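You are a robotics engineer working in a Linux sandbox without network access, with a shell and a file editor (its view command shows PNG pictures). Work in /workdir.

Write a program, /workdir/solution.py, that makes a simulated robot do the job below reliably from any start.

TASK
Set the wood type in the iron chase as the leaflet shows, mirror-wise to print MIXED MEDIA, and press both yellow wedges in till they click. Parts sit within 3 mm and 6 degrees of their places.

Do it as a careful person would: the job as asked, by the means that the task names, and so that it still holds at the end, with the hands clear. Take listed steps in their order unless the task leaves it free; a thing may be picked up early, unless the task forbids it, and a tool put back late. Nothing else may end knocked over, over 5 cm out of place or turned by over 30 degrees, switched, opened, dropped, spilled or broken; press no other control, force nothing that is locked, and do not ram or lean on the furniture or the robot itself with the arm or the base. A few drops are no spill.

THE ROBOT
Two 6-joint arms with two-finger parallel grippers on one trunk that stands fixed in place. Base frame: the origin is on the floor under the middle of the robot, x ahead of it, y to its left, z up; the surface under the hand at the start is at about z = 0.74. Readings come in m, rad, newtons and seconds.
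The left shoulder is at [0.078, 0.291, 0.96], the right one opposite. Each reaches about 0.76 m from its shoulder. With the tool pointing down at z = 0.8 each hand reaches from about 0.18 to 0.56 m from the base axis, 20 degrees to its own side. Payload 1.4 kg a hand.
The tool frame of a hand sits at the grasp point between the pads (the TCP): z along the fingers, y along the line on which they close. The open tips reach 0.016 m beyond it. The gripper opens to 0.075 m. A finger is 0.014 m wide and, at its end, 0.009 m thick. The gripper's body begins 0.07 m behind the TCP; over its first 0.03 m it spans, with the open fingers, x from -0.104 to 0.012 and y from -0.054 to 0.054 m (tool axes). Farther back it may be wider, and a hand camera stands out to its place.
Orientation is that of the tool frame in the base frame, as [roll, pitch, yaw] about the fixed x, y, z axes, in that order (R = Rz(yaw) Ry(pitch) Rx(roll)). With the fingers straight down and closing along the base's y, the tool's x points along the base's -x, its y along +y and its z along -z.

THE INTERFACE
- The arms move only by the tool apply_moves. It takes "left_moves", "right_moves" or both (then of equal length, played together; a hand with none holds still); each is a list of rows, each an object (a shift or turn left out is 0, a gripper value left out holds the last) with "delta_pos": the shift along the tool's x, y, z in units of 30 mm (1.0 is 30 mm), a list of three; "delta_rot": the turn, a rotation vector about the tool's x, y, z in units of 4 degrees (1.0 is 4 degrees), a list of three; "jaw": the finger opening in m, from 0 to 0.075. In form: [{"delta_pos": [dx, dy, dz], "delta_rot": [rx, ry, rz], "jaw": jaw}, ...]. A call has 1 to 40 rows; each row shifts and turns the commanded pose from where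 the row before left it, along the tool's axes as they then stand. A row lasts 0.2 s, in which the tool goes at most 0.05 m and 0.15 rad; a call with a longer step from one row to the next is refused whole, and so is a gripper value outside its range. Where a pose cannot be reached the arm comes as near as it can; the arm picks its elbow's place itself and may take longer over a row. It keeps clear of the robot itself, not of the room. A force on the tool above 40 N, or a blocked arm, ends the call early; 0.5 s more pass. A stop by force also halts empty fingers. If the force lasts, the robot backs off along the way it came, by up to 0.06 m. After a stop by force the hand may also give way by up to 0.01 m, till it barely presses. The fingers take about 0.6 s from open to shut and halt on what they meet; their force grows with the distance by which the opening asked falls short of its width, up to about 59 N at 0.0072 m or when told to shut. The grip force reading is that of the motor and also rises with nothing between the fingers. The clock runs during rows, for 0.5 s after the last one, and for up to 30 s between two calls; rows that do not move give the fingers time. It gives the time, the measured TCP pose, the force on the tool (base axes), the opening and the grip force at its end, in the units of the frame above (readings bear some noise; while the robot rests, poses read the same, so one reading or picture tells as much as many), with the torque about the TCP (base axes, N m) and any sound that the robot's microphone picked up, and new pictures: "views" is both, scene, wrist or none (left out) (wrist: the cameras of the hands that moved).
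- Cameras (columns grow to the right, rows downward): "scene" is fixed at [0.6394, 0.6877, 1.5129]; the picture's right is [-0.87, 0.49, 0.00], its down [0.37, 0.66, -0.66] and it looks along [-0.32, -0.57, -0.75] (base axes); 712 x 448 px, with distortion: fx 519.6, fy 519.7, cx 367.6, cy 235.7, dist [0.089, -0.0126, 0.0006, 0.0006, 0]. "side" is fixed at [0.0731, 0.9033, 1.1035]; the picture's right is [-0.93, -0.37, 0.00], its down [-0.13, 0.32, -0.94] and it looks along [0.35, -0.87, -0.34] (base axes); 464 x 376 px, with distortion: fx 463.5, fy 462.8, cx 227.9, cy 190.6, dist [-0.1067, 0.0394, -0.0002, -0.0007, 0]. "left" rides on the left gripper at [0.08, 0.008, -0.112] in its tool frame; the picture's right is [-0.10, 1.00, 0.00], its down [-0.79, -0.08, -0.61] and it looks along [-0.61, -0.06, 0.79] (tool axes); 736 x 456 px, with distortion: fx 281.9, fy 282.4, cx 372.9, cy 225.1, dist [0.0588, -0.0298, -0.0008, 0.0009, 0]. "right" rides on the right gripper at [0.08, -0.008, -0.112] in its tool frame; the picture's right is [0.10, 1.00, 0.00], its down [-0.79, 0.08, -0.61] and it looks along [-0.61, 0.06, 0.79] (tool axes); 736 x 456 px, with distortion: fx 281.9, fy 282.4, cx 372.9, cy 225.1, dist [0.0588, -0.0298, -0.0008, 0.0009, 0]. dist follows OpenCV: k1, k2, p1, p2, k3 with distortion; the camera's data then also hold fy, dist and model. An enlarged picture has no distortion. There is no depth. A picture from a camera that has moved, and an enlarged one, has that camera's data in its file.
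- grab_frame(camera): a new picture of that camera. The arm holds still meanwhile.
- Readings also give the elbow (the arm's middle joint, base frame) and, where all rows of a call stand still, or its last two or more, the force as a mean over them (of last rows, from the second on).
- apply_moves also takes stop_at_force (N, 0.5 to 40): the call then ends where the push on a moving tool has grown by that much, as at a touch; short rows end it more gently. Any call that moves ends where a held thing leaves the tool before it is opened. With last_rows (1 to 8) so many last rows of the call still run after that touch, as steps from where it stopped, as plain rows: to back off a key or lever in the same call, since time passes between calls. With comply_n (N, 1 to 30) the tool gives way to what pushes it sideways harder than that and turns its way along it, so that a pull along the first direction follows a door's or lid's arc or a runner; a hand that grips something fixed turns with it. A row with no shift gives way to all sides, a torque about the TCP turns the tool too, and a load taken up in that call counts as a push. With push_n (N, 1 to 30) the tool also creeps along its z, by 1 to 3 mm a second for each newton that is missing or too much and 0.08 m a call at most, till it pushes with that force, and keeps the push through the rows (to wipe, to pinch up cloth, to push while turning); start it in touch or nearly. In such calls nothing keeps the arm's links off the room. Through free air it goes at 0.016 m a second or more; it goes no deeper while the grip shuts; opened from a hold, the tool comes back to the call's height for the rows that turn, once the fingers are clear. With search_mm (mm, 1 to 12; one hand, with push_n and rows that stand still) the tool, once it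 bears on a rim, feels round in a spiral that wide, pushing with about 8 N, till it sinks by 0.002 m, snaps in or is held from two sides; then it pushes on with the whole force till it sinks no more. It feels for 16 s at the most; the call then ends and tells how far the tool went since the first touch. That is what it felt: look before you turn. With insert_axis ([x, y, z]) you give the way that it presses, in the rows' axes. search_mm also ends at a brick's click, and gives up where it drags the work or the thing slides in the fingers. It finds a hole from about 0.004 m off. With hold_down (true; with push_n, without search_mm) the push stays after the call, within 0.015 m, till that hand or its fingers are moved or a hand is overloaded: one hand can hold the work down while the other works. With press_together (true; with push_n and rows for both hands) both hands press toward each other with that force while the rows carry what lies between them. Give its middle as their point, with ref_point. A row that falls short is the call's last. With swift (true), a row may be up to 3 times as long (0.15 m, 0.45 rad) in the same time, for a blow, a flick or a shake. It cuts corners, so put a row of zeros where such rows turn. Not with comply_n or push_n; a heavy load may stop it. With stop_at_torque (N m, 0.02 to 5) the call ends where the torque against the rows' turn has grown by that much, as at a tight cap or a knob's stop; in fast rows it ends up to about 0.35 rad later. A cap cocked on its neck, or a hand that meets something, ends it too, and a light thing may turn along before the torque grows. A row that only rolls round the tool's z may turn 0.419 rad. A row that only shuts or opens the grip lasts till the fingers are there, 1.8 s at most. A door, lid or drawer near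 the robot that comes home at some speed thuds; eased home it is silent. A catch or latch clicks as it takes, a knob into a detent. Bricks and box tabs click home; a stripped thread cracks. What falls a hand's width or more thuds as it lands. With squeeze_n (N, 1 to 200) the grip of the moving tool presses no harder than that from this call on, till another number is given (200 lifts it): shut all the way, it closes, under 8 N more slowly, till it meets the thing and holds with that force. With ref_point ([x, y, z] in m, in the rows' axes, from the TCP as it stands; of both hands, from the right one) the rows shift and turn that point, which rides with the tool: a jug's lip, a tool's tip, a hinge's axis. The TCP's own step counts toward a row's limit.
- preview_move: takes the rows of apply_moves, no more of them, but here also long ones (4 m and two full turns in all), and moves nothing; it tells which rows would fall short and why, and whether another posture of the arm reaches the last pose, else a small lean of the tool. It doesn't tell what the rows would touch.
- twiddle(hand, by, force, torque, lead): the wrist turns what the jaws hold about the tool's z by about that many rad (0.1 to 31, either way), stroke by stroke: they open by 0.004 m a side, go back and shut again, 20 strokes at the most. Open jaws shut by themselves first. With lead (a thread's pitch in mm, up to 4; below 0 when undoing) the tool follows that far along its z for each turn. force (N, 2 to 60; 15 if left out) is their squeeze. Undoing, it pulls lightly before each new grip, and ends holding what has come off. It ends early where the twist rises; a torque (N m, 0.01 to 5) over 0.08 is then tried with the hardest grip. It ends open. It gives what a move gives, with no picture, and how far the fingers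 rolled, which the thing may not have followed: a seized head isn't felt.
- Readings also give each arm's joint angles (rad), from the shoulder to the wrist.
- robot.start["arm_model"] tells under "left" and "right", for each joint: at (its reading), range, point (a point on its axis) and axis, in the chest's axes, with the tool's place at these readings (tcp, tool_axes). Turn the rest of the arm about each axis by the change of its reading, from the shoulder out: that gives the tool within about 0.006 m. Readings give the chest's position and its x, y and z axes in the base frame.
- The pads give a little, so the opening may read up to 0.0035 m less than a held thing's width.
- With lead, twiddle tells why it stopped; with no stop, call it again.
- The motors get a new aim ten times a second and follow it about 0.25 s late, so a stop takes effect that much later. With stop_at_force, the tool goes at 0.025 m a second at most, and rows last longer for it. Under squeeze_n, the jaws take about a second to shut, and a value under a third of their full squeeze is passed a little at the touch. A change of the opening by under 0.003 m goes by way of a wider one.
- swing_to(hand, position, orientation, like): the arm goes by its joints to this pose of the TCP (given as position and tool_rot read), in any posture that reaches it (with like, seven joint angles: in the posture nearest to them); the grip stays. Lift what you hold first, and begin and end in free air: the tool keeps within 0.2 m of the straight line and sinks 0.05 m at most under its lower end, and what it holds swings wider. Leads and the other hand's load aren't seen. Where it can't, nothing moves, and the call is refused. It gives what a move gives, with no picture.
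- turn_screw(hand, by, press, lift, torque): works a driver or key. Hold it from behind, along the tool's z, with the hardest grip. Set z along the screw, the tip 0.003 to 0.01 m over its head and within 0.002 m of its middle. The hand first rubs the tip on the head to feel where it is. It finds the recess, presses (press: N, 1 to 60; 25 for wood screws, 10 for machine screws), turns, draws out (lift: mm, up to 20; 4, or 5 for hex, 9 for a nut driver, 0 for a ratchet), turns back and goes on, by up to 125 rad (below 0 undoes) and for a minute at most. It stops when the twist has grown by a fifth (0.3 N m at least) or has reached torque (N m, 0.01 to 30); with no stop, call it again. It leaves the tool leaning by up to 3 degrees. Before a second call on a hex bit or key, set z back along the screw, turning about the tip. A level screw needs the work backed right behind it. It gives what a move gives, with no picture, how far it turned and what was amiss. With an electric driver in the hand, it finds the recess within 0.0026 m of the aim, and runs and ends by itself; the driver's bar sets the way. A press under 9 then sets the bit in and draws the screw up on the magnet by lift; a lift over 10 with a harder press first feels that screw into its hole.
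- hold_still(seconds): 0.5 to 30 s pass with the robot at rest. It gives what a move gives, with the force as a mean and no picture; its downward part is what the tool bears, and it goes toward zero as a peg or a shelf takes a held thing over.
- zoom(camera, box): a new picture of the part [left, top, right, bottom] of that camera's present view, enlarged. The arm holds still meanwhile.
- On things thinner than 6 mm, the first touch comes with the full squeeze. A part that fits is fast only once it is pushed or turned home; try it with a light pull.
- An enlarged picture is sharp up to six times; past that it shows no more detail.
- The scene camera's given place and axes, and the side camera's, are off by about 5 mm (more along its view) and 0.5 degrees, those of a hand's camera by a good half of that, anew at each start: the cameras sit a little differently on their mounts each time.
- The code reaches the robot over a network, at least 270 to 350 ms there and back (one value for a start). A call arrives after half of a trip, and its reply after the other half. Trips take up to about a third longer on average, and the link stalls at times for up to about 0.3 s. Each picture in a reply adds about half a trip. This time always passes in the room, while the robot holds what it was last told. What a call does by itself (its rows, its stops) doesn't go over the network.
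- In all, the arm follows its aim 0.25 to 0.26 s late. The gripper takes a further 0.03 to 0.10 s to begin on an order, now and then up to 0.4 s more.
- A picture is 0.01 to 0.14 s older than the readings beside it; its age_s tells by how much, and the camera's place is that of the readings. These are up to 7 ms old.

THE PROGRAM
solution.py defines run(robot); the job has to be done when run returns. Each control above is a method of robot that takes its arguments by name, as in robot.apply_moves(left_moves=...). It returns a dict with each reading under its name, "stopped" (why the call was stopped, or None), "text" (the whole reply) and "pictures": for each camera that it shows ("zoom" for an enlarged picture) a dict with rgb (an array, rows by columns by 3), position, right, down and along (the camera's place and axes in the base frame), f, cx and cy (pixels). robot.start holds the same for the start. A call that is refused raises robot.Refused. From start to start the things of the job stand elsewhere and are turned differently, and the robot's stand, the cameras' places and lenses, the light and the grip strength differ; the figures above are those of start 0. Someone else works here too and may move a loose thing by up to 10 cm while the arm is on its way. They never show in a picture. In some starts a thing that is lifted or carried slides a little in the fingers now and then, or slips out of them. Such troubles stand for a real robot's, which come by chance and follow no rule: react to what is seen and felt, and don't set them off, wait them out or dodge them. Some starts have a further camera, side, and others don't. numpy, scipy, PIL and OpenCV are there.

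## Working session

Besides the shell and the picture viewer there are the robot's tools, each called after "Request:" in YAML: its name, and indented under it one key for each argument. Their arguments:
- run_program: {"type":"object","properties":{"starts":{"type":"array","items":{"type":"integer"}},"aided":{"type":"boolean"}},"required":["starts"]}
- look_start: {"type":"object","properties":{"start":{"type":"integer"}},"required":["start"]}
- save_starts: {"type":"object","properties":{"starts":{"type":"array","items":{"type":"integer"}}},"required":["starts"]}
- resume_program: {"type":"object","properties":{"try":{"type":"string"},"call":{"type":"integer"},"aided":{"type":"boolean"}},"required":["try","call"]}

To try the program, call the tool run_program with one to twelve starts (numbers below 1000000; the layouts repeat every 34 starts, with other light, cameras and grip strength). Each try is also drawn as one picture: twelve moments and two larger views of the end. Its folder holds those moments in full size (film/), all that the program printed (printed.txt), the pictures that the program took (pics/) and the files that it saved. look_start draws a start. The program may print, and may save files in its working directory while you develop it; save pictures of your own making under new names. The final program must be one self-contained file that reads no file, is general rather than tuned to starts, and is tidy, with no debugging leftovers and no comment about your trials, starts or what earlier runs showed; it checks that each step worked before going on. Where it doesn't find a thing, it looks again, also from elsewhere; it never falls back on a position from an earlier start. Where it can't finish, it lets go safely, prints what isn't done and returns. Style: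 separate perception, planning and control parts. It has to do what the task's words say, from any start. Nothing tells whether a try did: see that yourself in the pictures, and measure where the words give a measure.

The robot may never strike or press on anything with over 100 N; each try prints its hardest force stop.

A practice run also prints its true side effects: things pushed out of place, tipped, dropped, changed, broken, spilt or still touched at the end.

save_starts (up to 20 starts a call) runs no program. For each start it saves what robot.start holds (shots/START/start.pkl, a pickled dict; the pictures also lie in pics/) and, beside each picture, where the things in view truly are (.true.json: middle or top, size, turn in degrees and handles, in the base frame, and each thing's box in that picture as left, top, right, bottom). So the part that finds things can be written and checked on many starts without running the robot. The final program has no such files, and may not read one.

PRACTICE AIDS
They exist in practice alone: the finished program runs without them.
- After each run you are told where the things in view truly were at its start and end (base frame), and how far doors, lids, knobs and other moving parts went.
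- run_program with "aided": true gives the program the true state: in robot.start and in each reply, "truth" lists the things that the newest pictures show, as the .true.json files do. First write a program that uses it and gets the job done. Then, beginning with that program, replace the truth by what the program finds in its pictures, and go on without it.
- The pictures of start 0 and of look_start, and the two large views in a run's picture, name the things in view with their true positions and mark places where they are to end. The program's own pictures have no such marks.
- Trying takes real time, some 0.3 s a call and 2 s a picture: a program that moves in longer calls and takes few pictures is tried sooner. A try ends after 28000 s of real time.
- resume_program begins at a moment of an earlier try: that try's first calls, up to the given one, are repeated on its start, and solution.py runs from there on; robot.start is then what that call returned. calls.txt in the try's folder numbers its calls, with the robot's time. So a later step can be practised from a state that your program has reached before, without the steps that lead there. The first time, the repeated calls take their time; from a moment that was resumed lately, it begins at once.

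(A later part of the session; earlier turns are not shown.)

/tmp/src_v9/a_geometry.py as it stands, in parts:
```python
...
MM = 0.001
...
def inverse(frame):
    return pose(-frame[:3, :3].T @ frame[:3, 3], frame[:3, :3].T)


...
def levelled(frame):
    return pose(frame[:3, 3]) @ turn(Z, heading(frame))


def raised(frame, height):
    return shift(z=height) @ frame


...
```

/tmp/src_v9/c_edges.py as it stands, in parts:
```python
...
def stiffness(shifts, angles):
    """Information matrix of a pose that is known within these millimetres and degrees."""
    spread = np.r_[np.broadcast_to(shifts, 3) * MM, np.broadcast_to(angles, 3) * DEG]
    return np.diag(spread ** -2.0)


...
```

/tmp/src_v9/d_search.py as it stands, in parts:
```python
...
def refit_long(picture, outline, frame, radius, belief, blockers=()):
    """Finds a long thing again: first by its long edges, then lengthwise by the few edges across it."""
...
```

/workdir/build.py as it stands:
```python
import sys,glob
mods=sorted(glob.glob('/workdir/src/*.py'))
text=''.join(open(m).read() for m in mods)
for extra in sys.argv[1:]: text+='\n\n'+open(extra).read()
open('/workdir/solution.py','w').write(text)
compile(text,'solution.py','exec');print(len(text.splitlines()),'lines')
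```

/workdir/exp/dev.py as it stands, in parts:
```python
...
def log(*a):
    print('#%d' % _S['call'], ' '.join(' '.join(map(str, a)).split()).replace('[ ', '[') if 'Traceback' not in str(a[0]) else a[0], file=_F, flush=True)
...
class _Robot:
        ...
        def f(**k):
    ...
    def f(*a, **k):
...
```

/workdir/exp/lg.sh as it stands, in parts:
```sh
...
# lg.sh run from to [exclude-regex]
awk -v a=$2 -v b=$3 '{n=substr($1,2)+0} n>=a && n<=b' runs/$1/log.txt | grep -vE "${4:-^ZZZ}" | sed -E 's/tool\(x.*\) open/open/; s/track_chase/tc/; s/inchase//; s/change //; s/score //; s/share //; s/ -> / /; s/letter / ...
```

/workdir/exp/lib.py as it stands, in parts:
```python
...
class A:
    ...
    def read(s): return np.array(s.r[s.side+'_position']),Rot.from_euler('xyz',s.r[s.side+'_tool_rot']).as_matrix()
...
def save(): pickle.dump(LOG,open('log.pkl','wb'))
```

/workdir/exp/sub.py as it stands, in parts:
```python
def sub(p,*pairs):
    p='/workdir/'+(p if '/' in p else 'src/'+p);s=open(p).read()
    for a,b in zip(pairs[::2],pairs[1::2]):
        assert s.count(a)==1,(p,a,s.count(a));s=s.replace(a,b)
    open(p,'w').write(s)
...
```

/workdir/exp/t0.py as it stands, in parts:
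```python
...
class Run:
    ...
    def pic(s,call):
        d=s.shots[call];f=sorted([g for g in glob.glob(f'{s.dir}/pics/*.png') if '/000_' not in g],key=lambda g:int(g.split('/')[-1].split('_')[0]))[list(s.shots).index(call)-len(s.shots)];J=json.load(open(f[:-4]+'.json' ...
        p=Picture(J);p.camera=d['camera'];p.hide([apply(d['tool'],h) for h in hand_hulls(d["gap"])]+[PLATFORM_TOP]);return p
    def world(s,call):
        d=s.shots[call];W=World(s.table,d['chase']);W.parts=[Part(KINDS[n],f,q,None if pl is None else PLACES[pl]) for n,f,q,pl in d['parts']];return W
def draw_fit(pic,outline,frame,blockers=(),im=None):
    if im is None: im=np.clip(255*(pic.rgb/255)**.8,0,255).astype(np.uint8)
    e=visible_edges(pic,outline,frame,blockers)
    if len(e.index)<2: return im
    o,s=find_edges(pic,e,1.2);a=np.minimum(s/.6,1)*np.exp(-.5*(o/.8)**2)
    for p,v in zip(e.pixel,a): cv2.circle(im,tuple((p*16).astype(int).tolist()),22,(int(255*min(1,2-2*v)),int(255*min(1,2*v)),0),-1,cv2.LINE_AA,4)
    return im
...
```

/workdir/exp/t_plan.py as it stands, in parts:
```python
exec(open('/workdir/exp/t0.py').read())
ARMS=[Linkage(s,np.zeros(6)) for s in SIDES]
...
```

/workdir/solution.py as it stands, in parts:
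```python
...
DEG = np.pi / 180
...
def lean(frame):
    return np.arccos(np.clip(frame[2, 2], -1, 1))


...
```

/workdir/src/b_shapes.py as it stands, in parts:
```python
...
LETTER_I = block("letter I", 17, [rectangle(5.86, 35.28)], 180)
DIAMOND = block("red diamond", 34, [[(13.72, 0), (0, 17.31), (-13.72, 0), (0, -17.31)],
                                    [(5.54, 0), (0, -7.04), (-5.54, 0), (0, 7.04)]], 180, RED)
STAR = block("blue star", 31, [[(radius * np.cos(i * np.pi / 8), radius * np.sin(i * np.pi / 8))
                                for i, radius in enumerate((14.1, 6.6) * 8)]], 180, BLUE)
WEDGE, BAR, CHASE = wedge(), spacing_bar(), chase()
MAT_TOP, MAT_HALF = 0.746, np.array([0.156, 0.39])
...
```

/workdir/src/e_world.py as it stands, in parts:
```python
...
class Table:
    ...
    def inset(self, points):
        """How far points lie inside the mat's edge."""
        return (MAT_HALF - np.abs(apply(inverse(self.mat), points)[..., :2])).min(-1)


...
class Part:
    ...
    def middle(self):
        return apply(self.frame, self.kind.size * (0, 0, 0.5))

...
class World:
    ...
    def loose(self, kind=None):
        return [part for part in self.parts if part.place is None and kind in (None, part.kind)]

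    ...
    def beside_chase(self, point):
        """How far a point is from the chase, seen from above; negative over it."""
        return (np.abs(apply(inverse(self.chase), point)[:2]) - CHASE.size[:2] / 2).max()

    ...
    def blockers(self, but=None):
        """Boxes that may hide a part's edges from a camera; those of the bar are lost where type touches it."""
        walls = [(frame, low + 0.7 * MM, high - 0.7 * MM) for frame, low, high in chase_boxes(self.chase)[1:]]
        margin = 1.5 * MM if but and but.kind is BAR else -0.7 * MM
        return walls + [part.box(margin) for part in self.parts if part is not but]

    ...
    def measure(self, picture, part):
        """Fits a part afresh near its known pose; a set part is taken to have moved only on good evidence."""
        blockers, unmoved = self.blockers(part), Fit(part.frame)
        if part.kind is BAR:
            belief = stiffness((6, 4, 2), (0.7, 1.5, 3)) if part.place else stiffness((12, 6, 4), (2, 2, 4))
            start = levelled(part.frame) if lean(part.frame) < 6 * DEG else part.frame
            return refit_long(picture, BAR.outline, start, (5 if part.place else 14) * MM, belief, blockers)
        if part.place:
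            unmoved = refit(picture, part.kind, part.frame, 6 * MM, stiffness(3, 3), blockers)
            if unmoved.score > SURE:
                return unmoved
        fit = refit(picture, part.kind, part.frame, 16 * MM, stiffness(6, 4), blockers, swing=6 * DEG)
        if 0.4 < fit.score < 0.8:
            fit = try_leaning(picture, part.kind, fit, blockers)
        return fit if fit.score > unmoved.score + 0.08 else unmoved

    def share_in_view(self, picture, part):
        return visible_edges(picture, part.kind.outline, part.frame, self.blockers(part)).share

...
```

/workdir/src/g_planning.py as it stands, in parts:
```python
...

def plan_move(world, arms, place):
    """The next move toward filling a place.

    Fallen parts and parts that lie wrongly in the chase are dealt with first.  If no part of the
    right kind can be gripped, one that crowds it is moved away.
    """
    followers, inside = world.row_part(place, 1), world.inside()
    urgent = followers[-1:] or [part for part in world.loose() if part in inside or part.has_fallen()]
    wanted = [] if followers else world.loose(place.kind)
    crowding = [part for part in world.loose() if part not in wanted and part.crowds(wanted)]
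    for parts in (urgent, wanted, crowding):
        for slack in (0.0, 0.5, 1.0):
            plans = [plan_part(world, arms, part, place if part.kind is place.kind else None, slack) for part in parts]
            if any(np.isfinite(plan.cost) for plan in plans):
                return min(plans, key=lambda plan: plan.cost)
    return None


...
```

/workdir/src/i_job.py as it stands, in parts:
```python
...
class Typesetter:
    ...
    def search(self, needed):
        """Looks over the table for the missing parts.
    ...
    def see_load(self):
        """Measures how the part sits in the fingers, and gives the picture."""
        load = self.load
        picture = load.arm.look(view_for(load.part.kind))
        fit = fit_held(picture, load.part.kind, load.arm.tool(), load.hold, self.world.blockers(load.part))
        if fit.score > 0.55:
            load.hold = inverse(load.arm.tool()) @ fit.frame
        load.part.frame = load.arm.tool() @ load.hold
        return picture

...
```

View /tmp/v11.png

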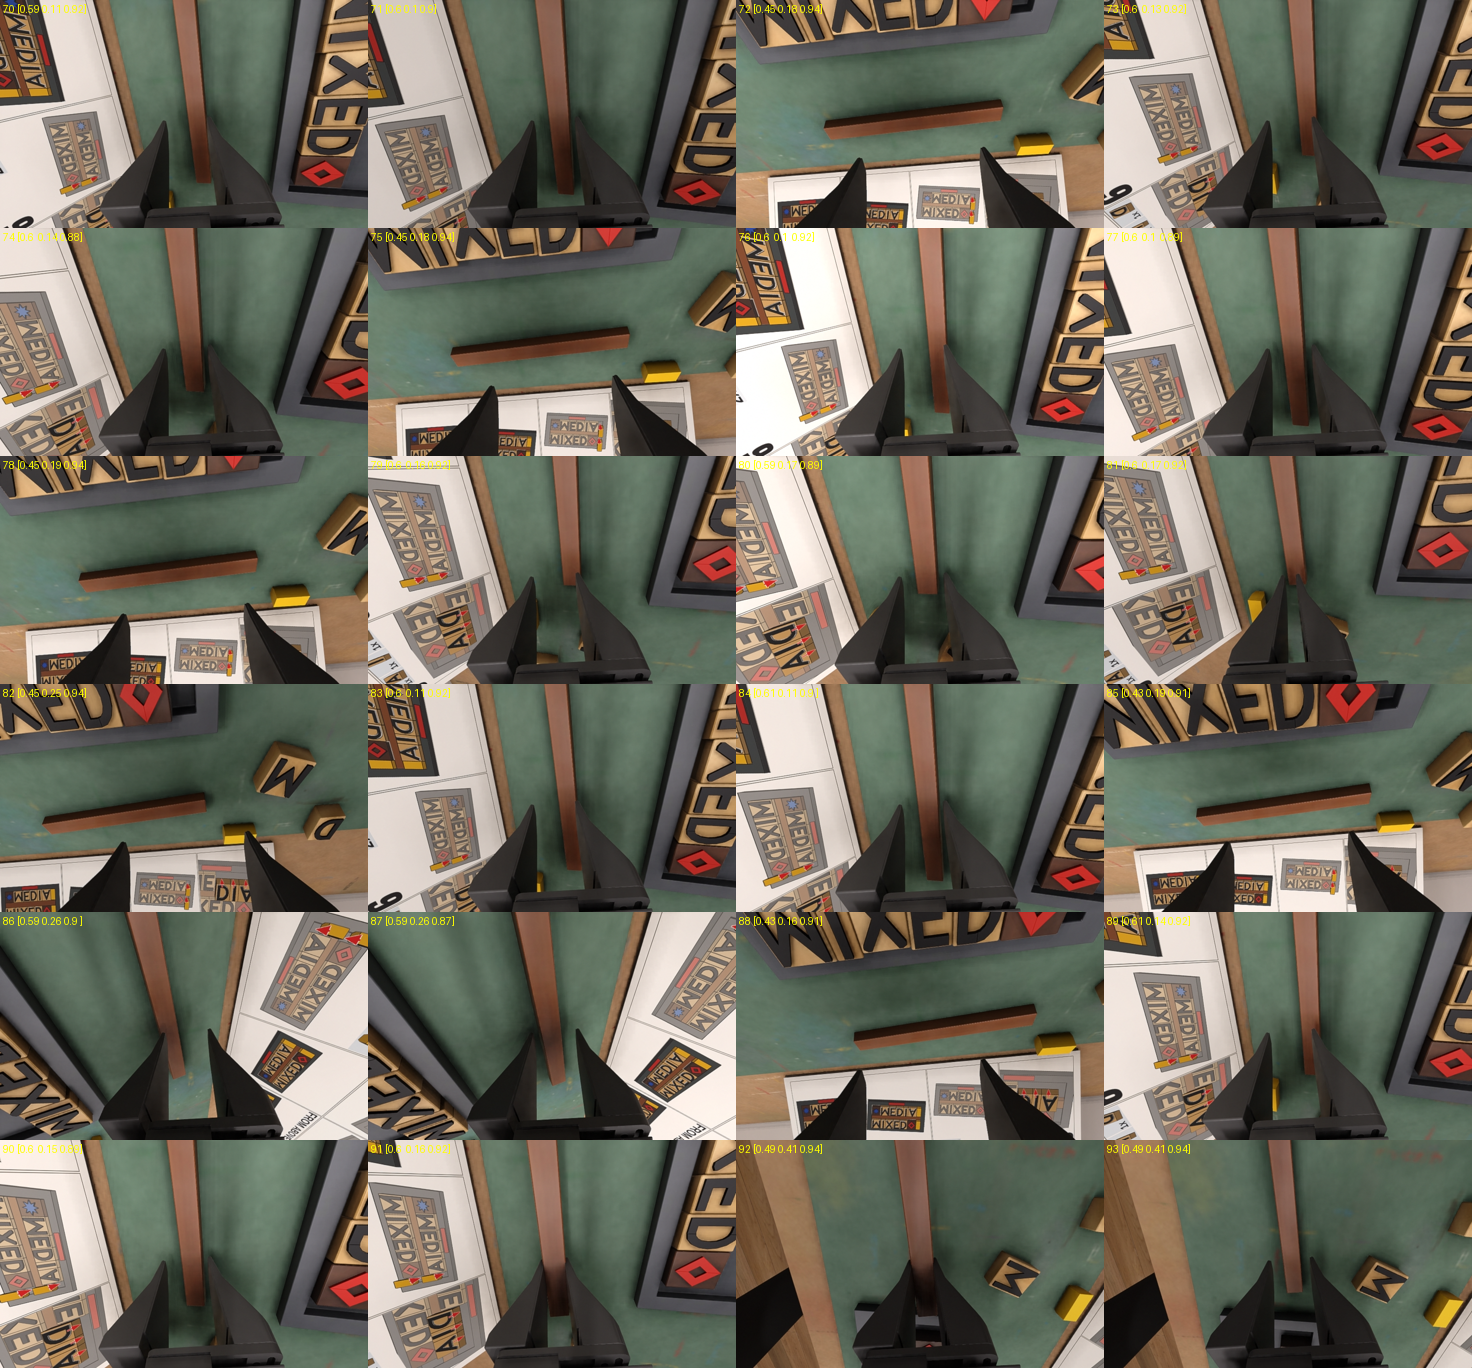

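```bash
cd /workdir; ls -d runs/03[2-9]_* runs/04*_* | wc -l; for d in runs/03[2-9]_* runs/04*_*; do sort $d/printed.txt | uniq -c | grep Setback | awk '{n=$1; $1=""; if(n>4)n=4; for(i=0;i<n;i++)print}'; done | sed 's/letter [A-Z]/block/;s/red diamond/block/;s/blue star/block/' | sort | uniq -c | sort -rn; grep -n -A8 "def apart" src/b_shapes.py; cat src/c_edges.py | sed -n 95,213p; grep -n -A22 "^def refit_long" src/d_search.py
```

```text
29
      7  Setback: the spacing bar lies otherwise than thought.
      6  Setback: the block is not where it was.
      5  Setback: no grip is found for the block.
      4  Setback: no grip is found for the yellow wedge.
      3  Setback: the yellow wedge lies otherwise than thought.
      3  Setback: the yellow wedge does not go in.
      3  Setback: the block lies otherwise than thought.
      3  Setback: the block does not go in.
      3  Setback: no grip is found for the spacing bar.
      2  Setback: the fingers do not get around the spacing bar.
      1  Setback: what seemed a block is something else.
      1  Setback: the yellow wedge is not where it was.
      1  Setback: the yellow wedge has shifted in the fingers.
      1  Setback: the spacing bar has slipped from the fingers.
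      1  Setback: the spacing bar does not go in.
      1  Setback: the block has slipped from the fingers.
      1  Setback: the block does not sit right.
102:    def apart(self, frame, other):
103-        """How far its points are apart, at the most, between two poses."""
104-        return np.linalg.norm(apply(frame, self.points()) - apply(other, self.points()), axis=1).max()
105-
106-    def resting(self, way):
107-        """Its pose when, turned this way, it has its middle over the origin and its lowest point level with it."""
108-        return shift(z=np.abs(way[2, :3]) @ self.size / 2) @ way @ shift(z=-self.size[2] / 2)
109-
110-    def rests(self):
    return hidden


def behind_letter(outline, ray, beyond):
    """Which edge points on top of a block have no wood in sight beside them, on the eye's side or beyond."""
    run = ray[:, :2] / np.maximum(ray[:, 2:], 0.1) * np.where(beyond, -RELIEF, RELIEF)[:, None]
    spots = outline.point[:, :2] / MM + 0.6 * outline.second[:, :2] + np.multiply.outer((0.6, 1.2), run)
    columns, rows = np.clip(spots / STENCIL_CELL + STENCIL_SIZE / 2, 0, STENCIL_SIZE - 1).astype(int).T
    return outline.stencil[rows, columns].any(1) & (outline.first[:, 2] > 0.9) & (ray[:, 2] > 0)


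def visible_edges(picture, outline, frame, blockers=()):
    """The edges of an outline at the given pose that neither the hand nor one of the boxes hides."""
    eye = picture.camera[:3, 3]
    ray = unit(apply(inverse(frame), eye) - outline.point)
    first, second = (ray * outline.first).sum(1), (ray * outline.second).sum(1)
    raised = outline.relief > 0
    crease = (first > 0) & (second > 0) & ~raised
    seen = np.where(crease, np.minimum(first, second) > 0.12, np.maximum(first, second) > 0)
    seen = np.where(raised, first > 0.15, seen)
    if outline.stencil is not None:
        seen &= ~behind_letter(outline, ray, raised & (second <= 0))
    sharpness = (outline.first * outline.second).sum(1, keepdims=True)
    leaving = np.where(first[:, None] > 0, outline.second - sharpness * outline.first,
                       outline.first - sharpness * outline.second)
    side = unit(np.cross(outline.tangent, ray))
    side *= np.sign((side * leaving).sum(1, keepdims=True))
    between = outline.first + outline.second
    point = outline.point + outline.radius[:, None] * (np.where(crease[:, None], unit(between), side) - between)
    point = point - (outline.relief * (second > 0))[:, None] * outline.first
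    placed = apply(frame, point)
    pixel = picture.project(placed)
    trust = np.where(crease, outline.crease_trust, outline.trust)
    whole = trust[seen].sum()
    seen &= picture.shows(pixel)
    cargo = [(frame @ place, low, high) for place, low, high in outline.cargo]
    seen[seen] = ~behind_boxes(placed[seen], eye, [*blockers, *cargo])
    point, pixel, placed = point[seen], pixel[seen], placed[seen]
    along = unit(picture.project(placed + 0.2 * MM * outline.tangent[seen] @ frame[:3, :3].T) - pixel)
    across = along[:, ::-1] * (1, -1)
    outside = picture.project(placed + 0.2 * MM * side[seen] @ frame[:3, :3].T) - pixel
    across *= np.sign((across * outside).sum(1, keepdims=True))
    colour = np.where(crease[:, None], outline.crease_colour, outline.colour)[seen]
    return Edges(np.flatnonzero(seen), point, pixel, across, colour, trust[seen], trust[seen].sum() / max(whole, 1))


def edge_strength(fall, level, colour):
    """How well a fall of colour across an edge suits the expected one; no colour means any change."""
    expected = (fall * colour).sum(-1)
    anything = 0.6 * np.sqrt((fall * fall).mean(-1))
    return np.where(np.abs(colour).sum(-1) > 0, expected, anything) / (level + 25)


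def find_edges(picture, edges, reach):
    """Looks across each edge point for the real edge: its offset in pixels and its strength, 0 to 1."""
    half = int(np.ceil(2 * reach)) + 2
    steps = np.arange(-half, half + 1.0)
    line = edges.pixel[:, None] + steps[:, None] * edges.across[:, None]
    along = edges.across[:, None, ::-1] * (1, -1)
    profile = (picture.sample(line - along) + picture.sample(line) + picture.sample(line + along)) / 3
    level = (profile[:, :-2] + profile[:, 2:]).mean(-1) / 2
    fall = profile[:, :-2] - profile[:, 2:]
    steps = steps[1:-1]
    raw = edge_strength(fall, 75.0, edges.colour[:, None])
    strength = np.maximum(raw, 0) * 100 / (level + 25)
    strength = strength / (strength + 0.12)
    peak = (raw[:, 1:-1] >= raw[:, :-2]) & (raw[:, 1:-1] > raw[:, 2:]) & picture.shows(line[:, 2:-2], 0)
    merit = peak * strength[:, 1:-1] ** 2 * np.exp(-0.5 * (steps[1:-1] / reach) ** 2)
    best, rows = merit.argmax(1) + 1, np.arange(len(merit))
    before, here, after = raw[rows, best - 1], raw[rows, best], raw[rows, best + 1]
    fraction = np.clip(0.5 * (after - before) / np.maximum(2 * here - before - after, 1e-9), -0.5, 0.5)
    return steps[best] + fraction, strength[rows, best] * (merit.max(1) > 0)


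def edge_slopes(picture, edges, frame):
    """Pixels by which each edge point moves across itself for each part of a twist of the shape."""
    placed = apply(frame, edges.point)
    gradient = np.stack([((picture.project(placed + 1e-5 * axis) - edges.pixel) * edges.across).sum(1) / 1e-5
                         for axis in (X, Y, Z)], 1) @ frame[:3, :3]
    return np.c_[gradient, np.cross(edges.point, gradient)]


def stiffness(shifts, angles):
    """Information matrix of a pose that is known within these millimetres and degrees."""
    spread = np.r_[np.broadcast_to(shifts, 3) * MM, np.broadcast_to(angles, 3) * DEG]
    return np.diag(spread ** -2.0)


@dataclass
class Fit:
    """A fitted pose, how well the visible edges agree with it (0 to 1), and what share of them is visible."""
    frame: np.ndarray
    score: float = 0.0
    share: float = 0.0
    covariance: np.ndarray = field(default_factory=lambda: np.eye(6))

    def is_fair(self):
        """Whether it is good enough for a thing that was expected about there."""
        return self.score > 0.62 and self.share > 0.3


def fit_outline(picture, outline, start, prior, belief, blockers=(), reaches=(5, 4, 3, 3, 2, 2, 1.5, 1.2, 1.2)):
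    """Moves an outline from start onto its edges; belief says how firmly it is tied to the prior pose."""
    frame, information = start, belief
    for reach in reaches:
        edges = visible_edges(picture, outline, frame, blockers)
        if len(edges.point) < 12:
            return Fit(start)
        offset, strength = find_edges(picture, edges, reach)
        slopes = edge_slopes(picture, edges, frame)
        base = edges.trust * strength ** 2 / (0.8 * reach) ** 2
        away, twist = to_twist(inverse(prior) @ frame), np.zeros(6)
        for width in (1.5 * reach, reach, 0.6 * reach, 0.5 * reach):
            weight = base / (1 + ((offset - slopes @ twist) / width) ** 2) ** 2
            information = slopes.T @ (weight[:, None] * slopes) + belief
            twist = np.linalg.solve(information, slopes.T @ (weight * offset) - belief @ away)
        frame = frame @ from_twist(twist)
    agreement = np.minimum(strength / 0.6, 1) * np.exp(-0.5 * ((offset - slopes @ twist) / 0.8) ** 2)
    return Fit(frame, float(np.average(agreement, weights=edges.trust)), edges.share, np.linalg.inv(information))
142:def refit_long(picture, outline, frame, radius, belief, blockers=()):
143-    """Finds a long thing again: first by its long edges, then lengthwise by the few edges across it."""
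144-    def merit(moved):
145-        edges = visible_edges(picture, outline, moved, blockers)
146-        if len(edges.index) == 0:
147-            return 0.0
148-        reach = max(1.0, 0.5 * picture.detail(moved[:3, 3]))
149-        offset, strength = find_edges(picture, edges, reach)
150-        crosswise = np.abs(outline.tangent[edges.index, 0]) < 0.5
151-        return (edges.trust * (strength * np.exp(-0.5 * (offset / reach) ** 2) - 0.15))[crosswise].sum()
152-
153-    _, slid = slide(picture, outline, frame, radius, blockers, np.linspace(-0.6, 0.6, 7) * radius, 150)
154-    fit = max((fit_outline(picture, outline, start, frame, belief, blockers, WIDE_FIT) for start in (frame, slid)),
155-              key=lambda fit: fit.score)
156-    level = fit.frame @ shift(-(inverse(frame) @ fit.frame)[0, 3])
157-    along = max(np.arange(-1.5 * radius, 1.5 * radius, MM), key=lambda x: merit(level @ shift(x)) - abs(x) / 0.03)
158-    return max(fit_outline(picture, outline, level @ shift(along), frame, belief, blockers, CLOSE_FIT), fit,
159-               key=lambda fit: fit.score)
160-
161-
162-def try_leaning(picture, kind, fit, blockers=()):
163-    """Fits a part once more from several leans, since it may rest on an edge."""
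164-    top, fits = shift(z=kind.size[2]), [fit]
```

```bash
cd /workdir; export OMP_NUM_THREADS=1 OPENBLAS_NUM_THREADS=1; cat > /tmp/v12.py <<'EOF'
exec(open('/workdir/exp/t0.py').read())
import re
for d in sorted(glob.glob('/workdir/runs/03[2-9]_*')+glob.glob('/workdir/runs/04*_*')):
    try: L=open(d+'/log.txt').read().splitlines()
    except: continue
    R=Run(d.split('/')[-1]);cs=list(R.shots)
    for i,l in enumerate(L):
        if 'take spacing bar' in l:
            c=int(l.split()[0][1:]);nxt=[k for k in cs if k>c][:3];out=[]
            for k in nxt:
                b=[f for n,f,q,pl in R.shots[k]['parts'] if n=='spacing bar']
                out.append('z%.0f'%(b[0][2,3]*1e3) if b else '-')
            rest=L[i+1:i+40];end=next((j for j,x in enumerate(rest) if 'fit_held' in x or '!!' in x),0)
            ms=[re.search(r'score.*',x).group(0).replace('score ','').replace('share ','').replace('change ','') for x in rest[:end] if 'measure -> spacing' in x]
            m=re.search(r'pitch (\S+).*\((\d+)\.\d (-?\d+)\.\d',L[i-1].split(' to ')[0].split(' DIRECT')[0]) if 'plan_move' in L[i-1] else None
            print(d.split('/')[-1],m and m.groups(),'D' if 'DIRECT' in L[i-1] else 's',' '.join(out),' | '.join(x[:x.index('[')]+' '.join(x[x.index('['):].split()[:3]) for x in ms),'||',rest[end].split(' ',1)[1][:70].replace('fit_held -> ',''))
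EOF
python3 /tmp/v12.py
```

```text
032_start46 ('+10', '494', '59') D z740 z744 z746 0.99 0.87 [1.7 -3.3 3.5 | 0.99 0.87 [0.2 -1.2 2.1 || score 1.00 share 0.53 change [0.9 -0. -0. -0.3 -0.2 -0.1]
032_start47 ('+10', '536', '-230') D z738 z743 z742 0.99 0.83 [-0.7 0.4 5.4 | 0.99 0.84 [2.3 1. -0.9 || score 0.99 share 0.50 change [1.1 0.1 0.1 -0. -0.2 0.2]
032_start49 ('+30', '547', '-4') D z739 z744 z744 0.99 0.81 [1. -3.8 5. | 0.99 0.87 [0.4 0. 0.1 || score 0.99 share 0.55 change [-0.7 0.1 -0.1 -0.1 -0.3 0.1]
032_start50 ('+35', '569', '-13') D z738 z746 z745 0.99 0.87 [0.3 0.2 7.6 | 0.99 0.92 [-2.1 -0.3 -0.9 || score 0.97 share 0.61 change [1. 0.1 1.2 0.1 -0. -0.1]
032_start51 ('-5', '642', '102') s z737 z743 z744 0.97 0.65 [8.1 6.6 6.5 | 0.90 0.78 [-0.3 1. 0.3 || score 0.96 share 0.55 change [-2.4 -0.1 0.5 0. 0.6 -0.3]
032_start51 ('+5', '482', '264') D z748 z747 z745 0.99 0.88 [1. -2.4 -0.8 | 0.97 0.89 [-0.1 -0. -1.6 || score 0.98 share 0.54 change [1.1 0. -0.7 -0. 0.1 0. ]
032_start53 ('+35', '636', '16') s z738 z742 z746 0.92 1.00 [6.6 -11.7 4. | 0.96 1.00 [-8.7 0.8 4.4 | 0.90 1.00 [0.6 3. -0.8 || !! Surprise the spacing bar lies otherwise than thought
032_start53 ('+40', '629', '14') s z745 z745 z746 0.92 1.00 [-0.1 -1. 0.1 | 0.94 1.00 [-1.1 -1.3 1.1 || score 0.66 share 0.49 change [2.9 -0.1 2.1 -0.2 -0.3 -0.2]
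032_start53 ('+5', '508', '353') D z744 z746 z745 0.99 0.88 [-2.7 -1.6 1.8 | 0.98 0.90 [0.2 -0.5 -0.5 || score 0.98 share 0.53 change [0.5 -0.1 0.4 0.1 -0.1 0. ]
035_start21 ('+0', '605', '93') s z741 z745 z745 0.98 0.68 [4.7 -0.8 3.4 | 0.91 0.84 [0.6 0.2 0.1 || score 0.72 share 0.63 change [-0.2 -0.2 -2.4 0.1 -0.1 0. ]
035_start21 ('+0', '543', '163') D z747 z747 z745 0.99 0.90 [1. -0.7 -0. | 0.99 0.89 [0.4 0.7 -2. || score 0.99 share 0.52 change [-0.5 0.1 0.2 -0. 0.3 -0.1]
036_start54 ('+30', '569', '-18') D z742 z745 z746 0.99 0.87 [0.5 0.4 2.8 | 0.99 0.91 [-1.6 2.8 1.1 || score 0.92 share 0.58 change [0.9 0.1 -0.2 -0.1 0.1 -0.4]
036_start56 ('+30', '575', '-103') D z741 z738 z741 0.98 0.78 [8.7 3.6 -2.7 | 0.98 0.83 [-0. 0.7 2.9 || score 0.97 share 0.54 change [-1. 0.3 2. -0.4 0.4 -0.1]
036_start57 ('-14', '659', '5') s z741 z744 z745 0.99 0.51 [-4.2 4.1 3.3 | 0.95 0.61 [3.6 -1.1 0.8 || score 0.64 share 0.43 change [0.2 1. -2.7 -0.4 0.2 -1.1]
036_start57 ('+0', '502', '278') D z749 z747 z745 0.99 0.87 [2.8 0.9 -2.3 | 0.98 0.88 [-0.2 -1.4 -1.9 || score 0.99 share 0.51 change [-1.3 0. 0.2 0.3 0.1 0.3]
036_start87 ('+35', '635', '14') s z738 z743 z746 0.94 1.00 [5.6 -8. 5.4 | 0.96 1.00 [-6.2 0.6 3.1 || score 0.72 share 0.45 change [0. 0.3 0.6 -0.1 0.2 0.4]
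036_start87 ('+5', '510', '357') D z744 z745 z745 0.99 0.88 [-2.4 1. 1.3 | 0.98 0.90 [0.1 0.5 -0.4 || score 1.00 share 0.55 change [0.6 -0.1 -0.1 0. 0. -0.1]
037_start57 ('-14', '659', '5') s z741 z745 z745 0.99 0.51 [-4.1 3.5 3.8 | 0.97 0.55 [3.2 -1.1 0.6 || score 0.70 share 0.42 change [-1.2 0.9 -2.3 -0.4 0.1 -0.8]
037_start57 ('+0', '502', '309') D z743 z746 z746 0.99 0.89 [-3.6 2.4 3.5 | 0.98 0.92 [1.9 -0. -0.5 || score 0.89 share 0.51 change [0. -0. -0.4 -0.1 -0. 0.2]
037_start91 ('-14', '665', '7') s z742 z748 z746 0.99 0.55 [5.3 -5.5 5.8 | 0.99 0.56 [-1.9 -1.4 -2.1 || score 0.75 share 0.45 change [0.2 -1.1 -3.8 0.4 -0.2 -1.2]
037_start91 ('+0', '498', '305') D z748 z748 z746 1.00 0.91 [-0.5 0.9 -0.3 | 0.99 0.90 [1. -1.1 -2.2 || score 0.99 share 0.53 change [0.7 0. 0.9 0. -0.1 -0.1]
040_start58 ('+10', '515', '78') D z740 z747 z746 0.99 0.84 [1. 0.4 6.5 | 0.99 0.90 [-0.8 1.1 -1.1 || score 0.99 share 0.54 change [-0.9 -0.1 0.5 0.3 0.6 0.3]
040_start61 ('+34', '669', '68') s z744 z748 z748 0.97 0.97 [1.4 -8.4 4.5 | 0.97 1.00 [2.1 -2.2 -0.1 || score 0.64 share 0.60 change [0.8 -0.2 0.1 0.3 -0.2 -0.4]
040_start61 ('+0', '512', '327') D z749 z746 z745 0.99 0.88 [-3.4 1.4 -3.1 | 0.99 0.89 [0.4 -2.6 -1.3 || score 0.99 share 0.53 change [0.9 0.1 -0.1 -0. -0. -0.1]
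040_start62 ('+29', '631', '-21') s z741 z746 z746 0.96 1.00 [-1.6 2. 4.6 | 0.96 1.00 [2. 2. -0.1 || score 0.93 share 0.46 change [1.5 0.8 0.8 0.3 -0.1 0.5]
040_start62 ('+10', '405', '-33') D z747 z747 z746 1.00 0.84 [0.1 2.3 -0.2 | 0.99 0.86 [0.8 0.2 -0.4 || score 0.99 share 0.50 change [-0.1 0.1 -0.1 -0. -0.2 -0. ]
041_start25 ('-10', '630', '169') s z746 z741 z733 0.97 0.73 [5. 1.4 -4.6 | 0.83 0.94 [8.7 -2.4 -7.6 | 0.94 1.00 [-14.4 -2.1 8.2 || !! Surprise the spacing bar lies otherwise than thought
041_start25 ('-5', '634', '168') s z742 z738 z743 0.98 0.61 [8.6 4.2 -4. | 0.85 0.67 [-2.8 1.7 5.8 || score 0.99 share 0.42 change [-4.8 0.2 3.4 -0.3 0.6 -0.4]
041_start25 ('+0', '488', '404') D z745 z747 z746 1.00 0.91 [-0.8 0.2 1.6 | 0.99 0.91 [-0.5 0.6 -1.5 || score 0.98 share 0.53 change [-0.9 -0. 0.1 -0. 0.3 0.1]
041_start26 ('+10', '471', '121') D z743 z747 z748 0.98 0.89 [3.2 -1.5 3.5 | 0.96 0.89 [-1. -0.1 1. || score 0.91 share 0.55 change [-0.1 -0.3 -0.9 -0.1 0.2 0.1]
041_start27 ('+34', '664', '66') s z742 z748 z748 0.99 1.00 [2.1 -7.3 6.1 | 0.98 1.00 [-1.9 1.2 -0.2 || score 0.75 share 0.47 change [0.7 0.2 1.6 0.3 -0.6 0. ]
041_start27 ('+0', '513', '332') D z748 z745 z744 0.99 0.89 [-3.1 1.1 -3.2 | 0.98 0.90 [0.2 -1.5 -0.7 || score 1.00 share 0.52 change [0.1 -0.1 -0.1 0.1 0.1 -0.1]
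```

```bash
cd /workdir; export OMP_NUM_THREADS=1 OPENBLAS_NUM_THREADS=1; cat > /tmp/v13.py <<'EOF'
exec(open('/workdir/exp/t0.py').read())
R=Run('041_start25');cs=[k for k in R.shots if 186<k<200];ims=[]
for c in cs:
    W=R.world(c);p=R.pic(c);b=W.loose(BAR)
    if not b: continue
    b=b[0];f=W.measure(p,b);z0=b.frame[2,3]
    b.frame=raised(levelled(b.frame),MAT_TOP-b.frame[2,3]);g=W.measure(p,b)
    print(c,'from %.0f: z %.0f score %.2f'%(z0*1e3,f.frame[2,3]*1e3,f.score),'| from mat: z %.0f score %.2f'%(g.frame[2,3]*1e3,g.score),np.sqrt(np.diag(g.covariance))*U)
    ims.append(np.hstack([draw_fit(p,BAR.outline,x.frame)[:,200:520] for x in (f,g)]))
Image.fromarray(np.vstack([np.hstack(ims[:2]),np.hstack(ims[-2:])])).save('/tmp/v13.png')
EOF
python3 /tmp/v13.py
```

```text
188 from 746: z 741 score 0.97 | from mat: z 741 score 0.97 [1.5 0.2 1.3 1.3 1.3 0.3]
190 from 741: z 733 score 0.83 | from mat: z 735 score 0.86 [2.7 0.3 2.  1.6 0.9 0.2]
194 from 733: z 742 score 0.94 | from mat: z 743 score 0.94 [1.1 0.9 1.1 0.7 1.  0.8]
196 from 742: z 738 score 0.98 | from mat: z 739 score 0.97 [2.4 0.3 2.4 1.6 1.6 0.3]
198 from 738: z 743 score 0.85 | from mat: z 744 score 0.85 [1.5 0.2 0.9 0.8 1.2 0.3]
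```

View /tmp/v13.png

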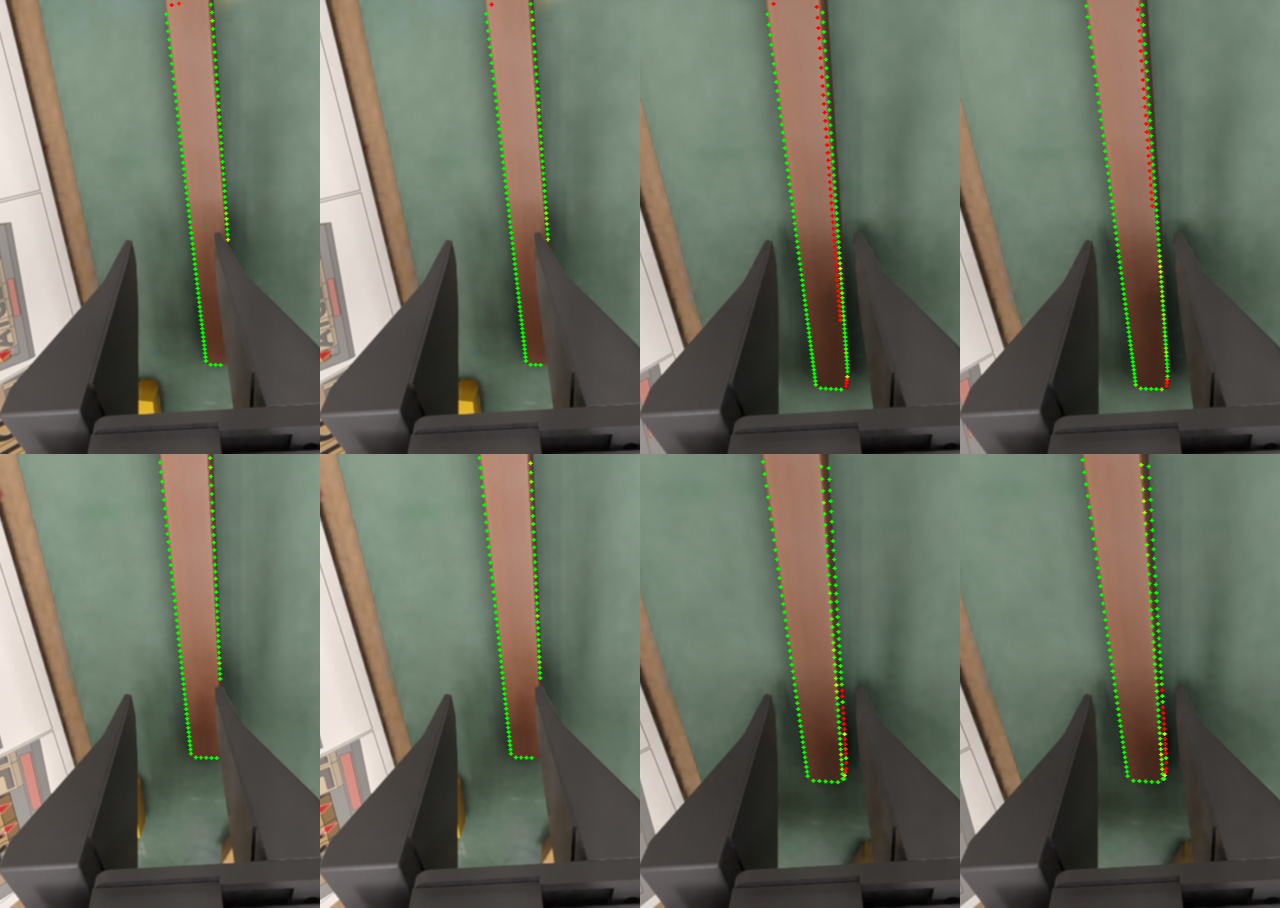

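```bash
cd /workdir; export OMP_NUM_THREADS=1 OPENBLAS_NUM_THREADS=1; cat > /tmp/v14.py <<'EOF'
exec(open('/workdir/exp/t0.py').read())
rows=[]
for d in sorted(glob.glob('/workdir/runs/03[5-9]_*')+glob.glob('/workdir/runs/04*_*')):
    try: L=open(d+'/log.txt').read().splitlines()
    except: continue
    R=Run(d.split('/')[-1]);cs=list(R.shots)
    for i,l in enumerate(L):
        if 'take spacing bar' in l:
            c=int(l.split()[0][1:])
            for k in [k for k in cs if k>c][:2]:
                W=R.world(k);b=W.loose(BAR)
                if not b: continue
                b=b[0];p=R.pic(k);f=W.measure(p,b);start=raised(levelled(b.frame),MAT_TOP-b.frame[2,3]);out=[f]
                for sz,st in ((1.5,1.5),(1,1),(.7,1)):
                    out.append(refit_long(p,BAR.outline,start,14*MM,stiffness((12,6,sz),(st,st,4)),W.blockers(b)))
                print(d[-11:],k,' | '.join('%.0f %.2f dx%+.0f dy%+.1f'%(o.frame[2,3]*1e3,o.score,*(inverse(f.frame)@o.frame)[:2,3]*1e3) for o in out))
EOF
python3 /tmp/v14.py
```

```text
035_start21 199 745 0.98 dx+0 dy+0.0 | 745 0.97 dx-2 dy+0.3 | 746 0.97 dx-2 dy+0.4 | 746 0.97 dx-2 dy+0.4
035_start21 201 745 0.91 dx+0 dy+0.0 | 745 0.90 dx-1 dy+0.2 | 745 0.90 dx-2 dy+0.2 | 746 0.90 dx-2 dy+0.3
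035_start21 216 747 0.99 dx+0 dy+0.0 | 747 0.99 dx+0 dy-0.0 | 747 0.99 dx+0 dy-0.0 | 746 0.98 dx+1 dy-0.0
035_start21 218 745 0.99 dx+0 dy+0.0 | 745 0.99 dx-0 dy+0.0 | 746 0.98 dx-1 dy+0.0 | 746 0.98 dx-1 dy+0.0
036_start54 176 745 0.99 dx+0 dy+0.0 | 746 0.99 dx-1 dy-0.0 | 746 0.99 dx-1 dy-0.0 | 746 0.99 dx-1 dy-0.0
036_start54 178 746 0.99 dx+0 dy+0.0 | 746 0.99 dx+0 dy-0.0 | 746 0.98 dx+1 dy+0.0 | 746 0.98 dx+1 dy+0.0
036_start56 156 738 0.98 dx+0 dy+0.0 | 742 0.92 dx-7 dy-0.4 | 745 0.56 dx-11 dy-1.7 | 746 0.54 dx-12 dy-1.9
036_start56 158 741 0.98 dx+0 dy+0.0 | 743 0.97 dx-5 dy-0.1 | 743 0.94 dx-6 dy-0.2 | 745 0.80 dx-6 dy-0.9
036_start57 229 744 0.99 dx+0 dy+0.0 | 745 0.98 dx-0 dy+0.4 | 746 0.97 dx-0 dy+0.5 | 746 0.97 dx-0 dy+0.5
036_start57 231 745 0.95 dx+0 dy+0.0 | 746 0.95 dx-0 dy+0.1 | 746 0.94 dx-0 dy+0.2 | 746 0.93 dx-0 dy+0.3
036_start57 245 747 0.99 dx+0 dy+0.0 | 746 0.99 dx-1 dy+0.0 | 746 0.99 dx-1 dy+0.0 | 746 0.99 dx-1 dy+0.0
036_start57 247 745 0.98 dx+0 dy+0.0 | 745 0.98 dx+0 dy-0.0 | 746 0.98 dx+1 dy-0.0 | 746 0.98 dx+1 dy-0.0
036_start87 195 743 0.94 dx+0 dy+0.0 | 745 0.93 dx-3 dy+0.1 | 745 0.92 dx-3 dy+0.2 | 745 0.91 dx-4 dy+0.3
036_start87 199 746 0.96 dx+0 dy+0.0 | 746 0.96 dx-0 dy+0.0 | 746 0.96 dx-0 dy-0.0 | 746 0.96 dx+0 dy-0.0
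036_start87 212 745 0.99 dx+0 dy+0.0 | 746 0.99 dx-1 dy+0.0 | 746 0.99 dx-1 dy+0.0 | 746 0.99 dx-1 dy+0.0
036_start87 214 745 0.98 dx+0 dy+0.0 | 745 0.98 dx-1 dy+0.0 | 745 0.98 dx-1 dy+0.0 | 746 0.98 dx-1 dy+0.1
037_start57 234 745 0.99 dx+0 dy+0.0 | 745 0.99 dx-0 dy+0.3 | 746 0.98 dx-0 dy+0.4 | 746 0.98 dx-0 dy+0.5
037_start57 236 745 0.97 dx+0 dy+0.0 | 745 0.96 dx-0 dy+0.1 | 746 0.96 dx-0 dy+0.2 | 746 0.96 dx-0 dy+0.3
037_start57 265 746 0.99 dx+0 dy+0.0 | 746 0.99 dx-0 dy+0.0 | 746 0.99 dx-0 dy+0.0 | 746 0.99 dx-0 dy+0.0
037_start57 267 746 0.98 dx+0 dy+0.0 | 746 0.98 dx-0 dy+0.0 | 746 0.98 dx-0 dy+0.0 | 746 0.98 dx-0 dy+0.0
037_start91 184 748 0.99 dx+0 dy+0.0 | 747 0.98 dx-0 dy+0.2 | 747 0.95 dx-1 dy+0.3 | 746 0.94 dx-1 dy+0.4
037_start91 187 746 0.99 dx+0 dy+0.0 | 746 0.99 dx-0 dy+0.0 | 746 0.99 dx-0 dy+0.0 | 746 0.99 dx-0 dy+0.0
037_start91 203 748 1.00 dx+0 dy+0.0 | 746 1.00 dx+1 dy-0.0 | 746 0.99 dx+2 dy-0.0 | 746 0.99 dx+2 dy-0.0
037_start91 205 746 0.99 dx+0 dy+0.0 | 746 0.99 dx-0 dy+0.0 | 746 0.99 dx-0 dy+0.0 | 746 0.99 dx-0 dy+0.0
040_start58 169 747 0.99 dx+0 dy+0.0 | 747 0.99 dx+0 dy+0.0 | 747 0.99 dx+1 dy-0.0 | 746 0.98 dx+1 dy-0.0
040_start58 171 746 0.99 dx+0 dy+0.0 | 746 0.99 dx+0 dy+0.0 | 746 0.98 dx+1 dy-0.0 | 746 0.98 dx+1 dy+0.0
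040_start61 216 748 0.97 dx+0 dy+0.0 | 748 0.96 dx+1 dy-0.0 | 747 0.95 dx+1 dy-0.1 | 747 0.92 dx+1 dy-0.1
040_start61 218 748 0.97 dx+0 dy+0.0 | 748 0.97 dx+0 dy+0.0 | 748 0.96 dx+1 dy+0.1 | 747 0.93 dx+1 dy+0.1
040_start61 234 746 0.99 dx+0 dy+0.0 | 746 0.99 dx+0 dy-0.0 | 746 0.99 dx-0 dy-0.0 | 746 0.99 dx-0 dy-0.0
040_start61 236 745 0.99 dx+0 dy+0.0 | 745 0.98 dx-1 dy+0.0 | 745 0.98 dx-1 dy+0.0 | 745 0.97 dx-1 dy+0.1
040_start62 217 746 0.96 dx+0 dy+0.0 | 746 0.96 dx-0 dy+0.0 | 746 0.96 dx-0 dy+0.0 | 746 0.96 dx-0 dy+0.0
040_start62 219 746 0.96 dx+0 dy+0.0 | 746 0.96 dx-0 dy+0.0 | 746 0.96 dx-0 dy+0.0 | 746 0.95 dx-0 dy+0.0
040_start62 234 747 1.00 dx+0 dy+0.0 | 746 1.00 dx+1 dy+0.0 | 746 1.00 dx+1 dy+0.0 | 746 1.00 dx+1 dy+0.0
040_start62 236 746 0.99 dx+0 dy+0.0 | 746 0.99 dx+0 dy-0.0 | 746 0.99 dx+0 dy-0.0 | 746 0.99 dx+0 dy-0.0
041_start25 188 741 0.97 dx+0 dy+0.0 | 744 0.95 dx-3 dy+0.4 | 745 0.77 dx-3 dy+0.9 | 746 0.67 dx-3 dy+1.3
041_start25 190 733 0.83 dx+0 dy+0.0 | 745 0.84 dx-13 dy+3.6 | 745 0.83 dx-13 dy+3.7 | 746 0.83 dx-14 dy+3.7
041_start25 196 738 0.98 dx+0 dy+0.0 | 743 0.86 dx-4 dy+0.8 | 745 0.69 dx-6 dy+2.0 | 746 0.67 dx-6 dy+2.1
041_start25 198 743 0.85 dx+0 dy+0.0 | 745 0.84 dx-1 dy+0.3 | 745 0.83 dx-2 dy+0.3 | 745 0.82 dx-2 dy+0.4
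041_start25 213 747 1.00 dx+0 dy+0.0 | 747 0.99 dx-0 dy+0.0 | 747 0.99 dx-1 dy+0.0 | 746 0.99 dx-1 dy+0.0
041_start25 215 746 0.99 dx+0 dy+0.0 | 746 0.99 dx+0 dy-0.0 | 746 0.99 dx+0 dy-0.0 | 746 0.99 dx+1 dy-0.0
041_start26 281 747 0.98 dx+0 dy+0.0 | 747 0.98 dx+1 dy-0.0 | 747 0.97 dx+1 dy-0.1 | 746 0.97 dx+2 dy-0.1
041_start26 283 748 0.96 dx+0 dy+0.0 | 747 0.96 dx+2 dy-0.0 | 747 0.96 dx+3 dy-0.1 | 746 0.95 dx+3 dy-0.1
041_start27 202 748 0.99 dx+0 dy+0.0 | 748 0.99 dx+0 dy-0.0 | 748 0.98 dx+1 dy-0.1 | 747 0.94 dx+1 dy-0.1
041_start27 208 748 0.98 dx+0 dy+0.0 | 748 0.98 dx+0 dy+0.0 | 747 0.97 dx+0 dy+0.0 | 747 0.95 dx+0 dy+0.1
041_start27 223 745 0.99 dx+0 dy+0.0 | 745 0.99 dx-0 dy+0.0 | 745 0.99 dx-1 dy+0.0 | 746 0.98 dx-1 dy+0.0
041_start27 225 744 0.98 dx+0 dy+0.0 | 745 0.98 dx-1 dy+0.0 | 745 0.97 dx-1 dy+0.1 | 745 0.96 dx-2 dy+0.1
```

```bash
cd /workdir; export OMP_NUM_THREADS=1 OPENBLAS_NUM_THREADS=1; python3 - <<'EOF'
exec(open('/workdir/exp/sub.py').read())
sub('src/e_world.py','''            belief = stiffness((6, 4, 2), (0.7, 1.5, 3)) if part.place else stiffness((12, 6, 4), (2, 2, 4))
            start = levelled(part.frame) if lean(part.frame) < 6 * DEG else part.frame
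            return refit_long(picture, BAR.outline, start, (5 if part.place else 14) * MM, belief, blockers)
''','''            return self.measure_bar(picture, part, blockers)
''','''    def share_in_view(self, picture, part):''','''    def measure_bar(self, picture, bar, blockers):
        """Fits the bar; its distance is hard to tell from its end, so on the mat it is tied to the mat's height."""
        start, belief = bar.frame, stiffness((12, 6, 4), (2, 2, 4))
        if lean(start) < 6 * DEG:
            start, height = levelled(start), start[2, 3] - MAT_TOP
            if height < 5 * MM and min(self.table.inset(bar.middle()), self.beside_chase(bar.middle())) > 0:
                start, belief = raised(start, -height), stiffness((12, 6, 1.5), (1.5, 1.5, 4))
        if bar.place:
            return refit_long(picture, BAR.outline, start, 5 * MM, stiffness((6, 4, 2), (0.7, 1.5, 3)), blockers)
        return refit_long(picture, BAR.outline, start, 14 * MM, belief, blockers)

    def share_in_view(self, picture, part):''')
EOF
awk 'length>120{print FILENAME": "FNR}' src/*.py; python3 /tmp/v13.py; python3 build.py; python3 exp/dry.py 13 | tail -2; cp solution.py /tmp/solution_v10.py
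```

```text
188 from 746: z 744 score 0.95 | from mat: z 744 score 0.95 [1.9 0.2 1.3 1.  1.2 0.2]
190 from 741: z 745 score 0.84 | from mat: z 745 score 0.84 [1.8 0.2 0.8 0.7 0.9 0.3]
194 from 733: z 747 score 0.82 | from mat: z 747 score 0.82 [0.6 0.5 0.6 0.7 0.9 0.8]
196 from 742: z 743 score 0.86 | from mat: z 743 score 0.86 [1.8 0.2 1.3 1.1 1.4 0.3]
198 from 738: z 745 score 0.84 | from mat: z 745 score 0.84 [1.4 0.2 0.8 0.8 1.  0.3]
2387 lines
The type is set and both wedges have clicked.
13 rows 2792 calls 283 pics 157 cpu 21
```

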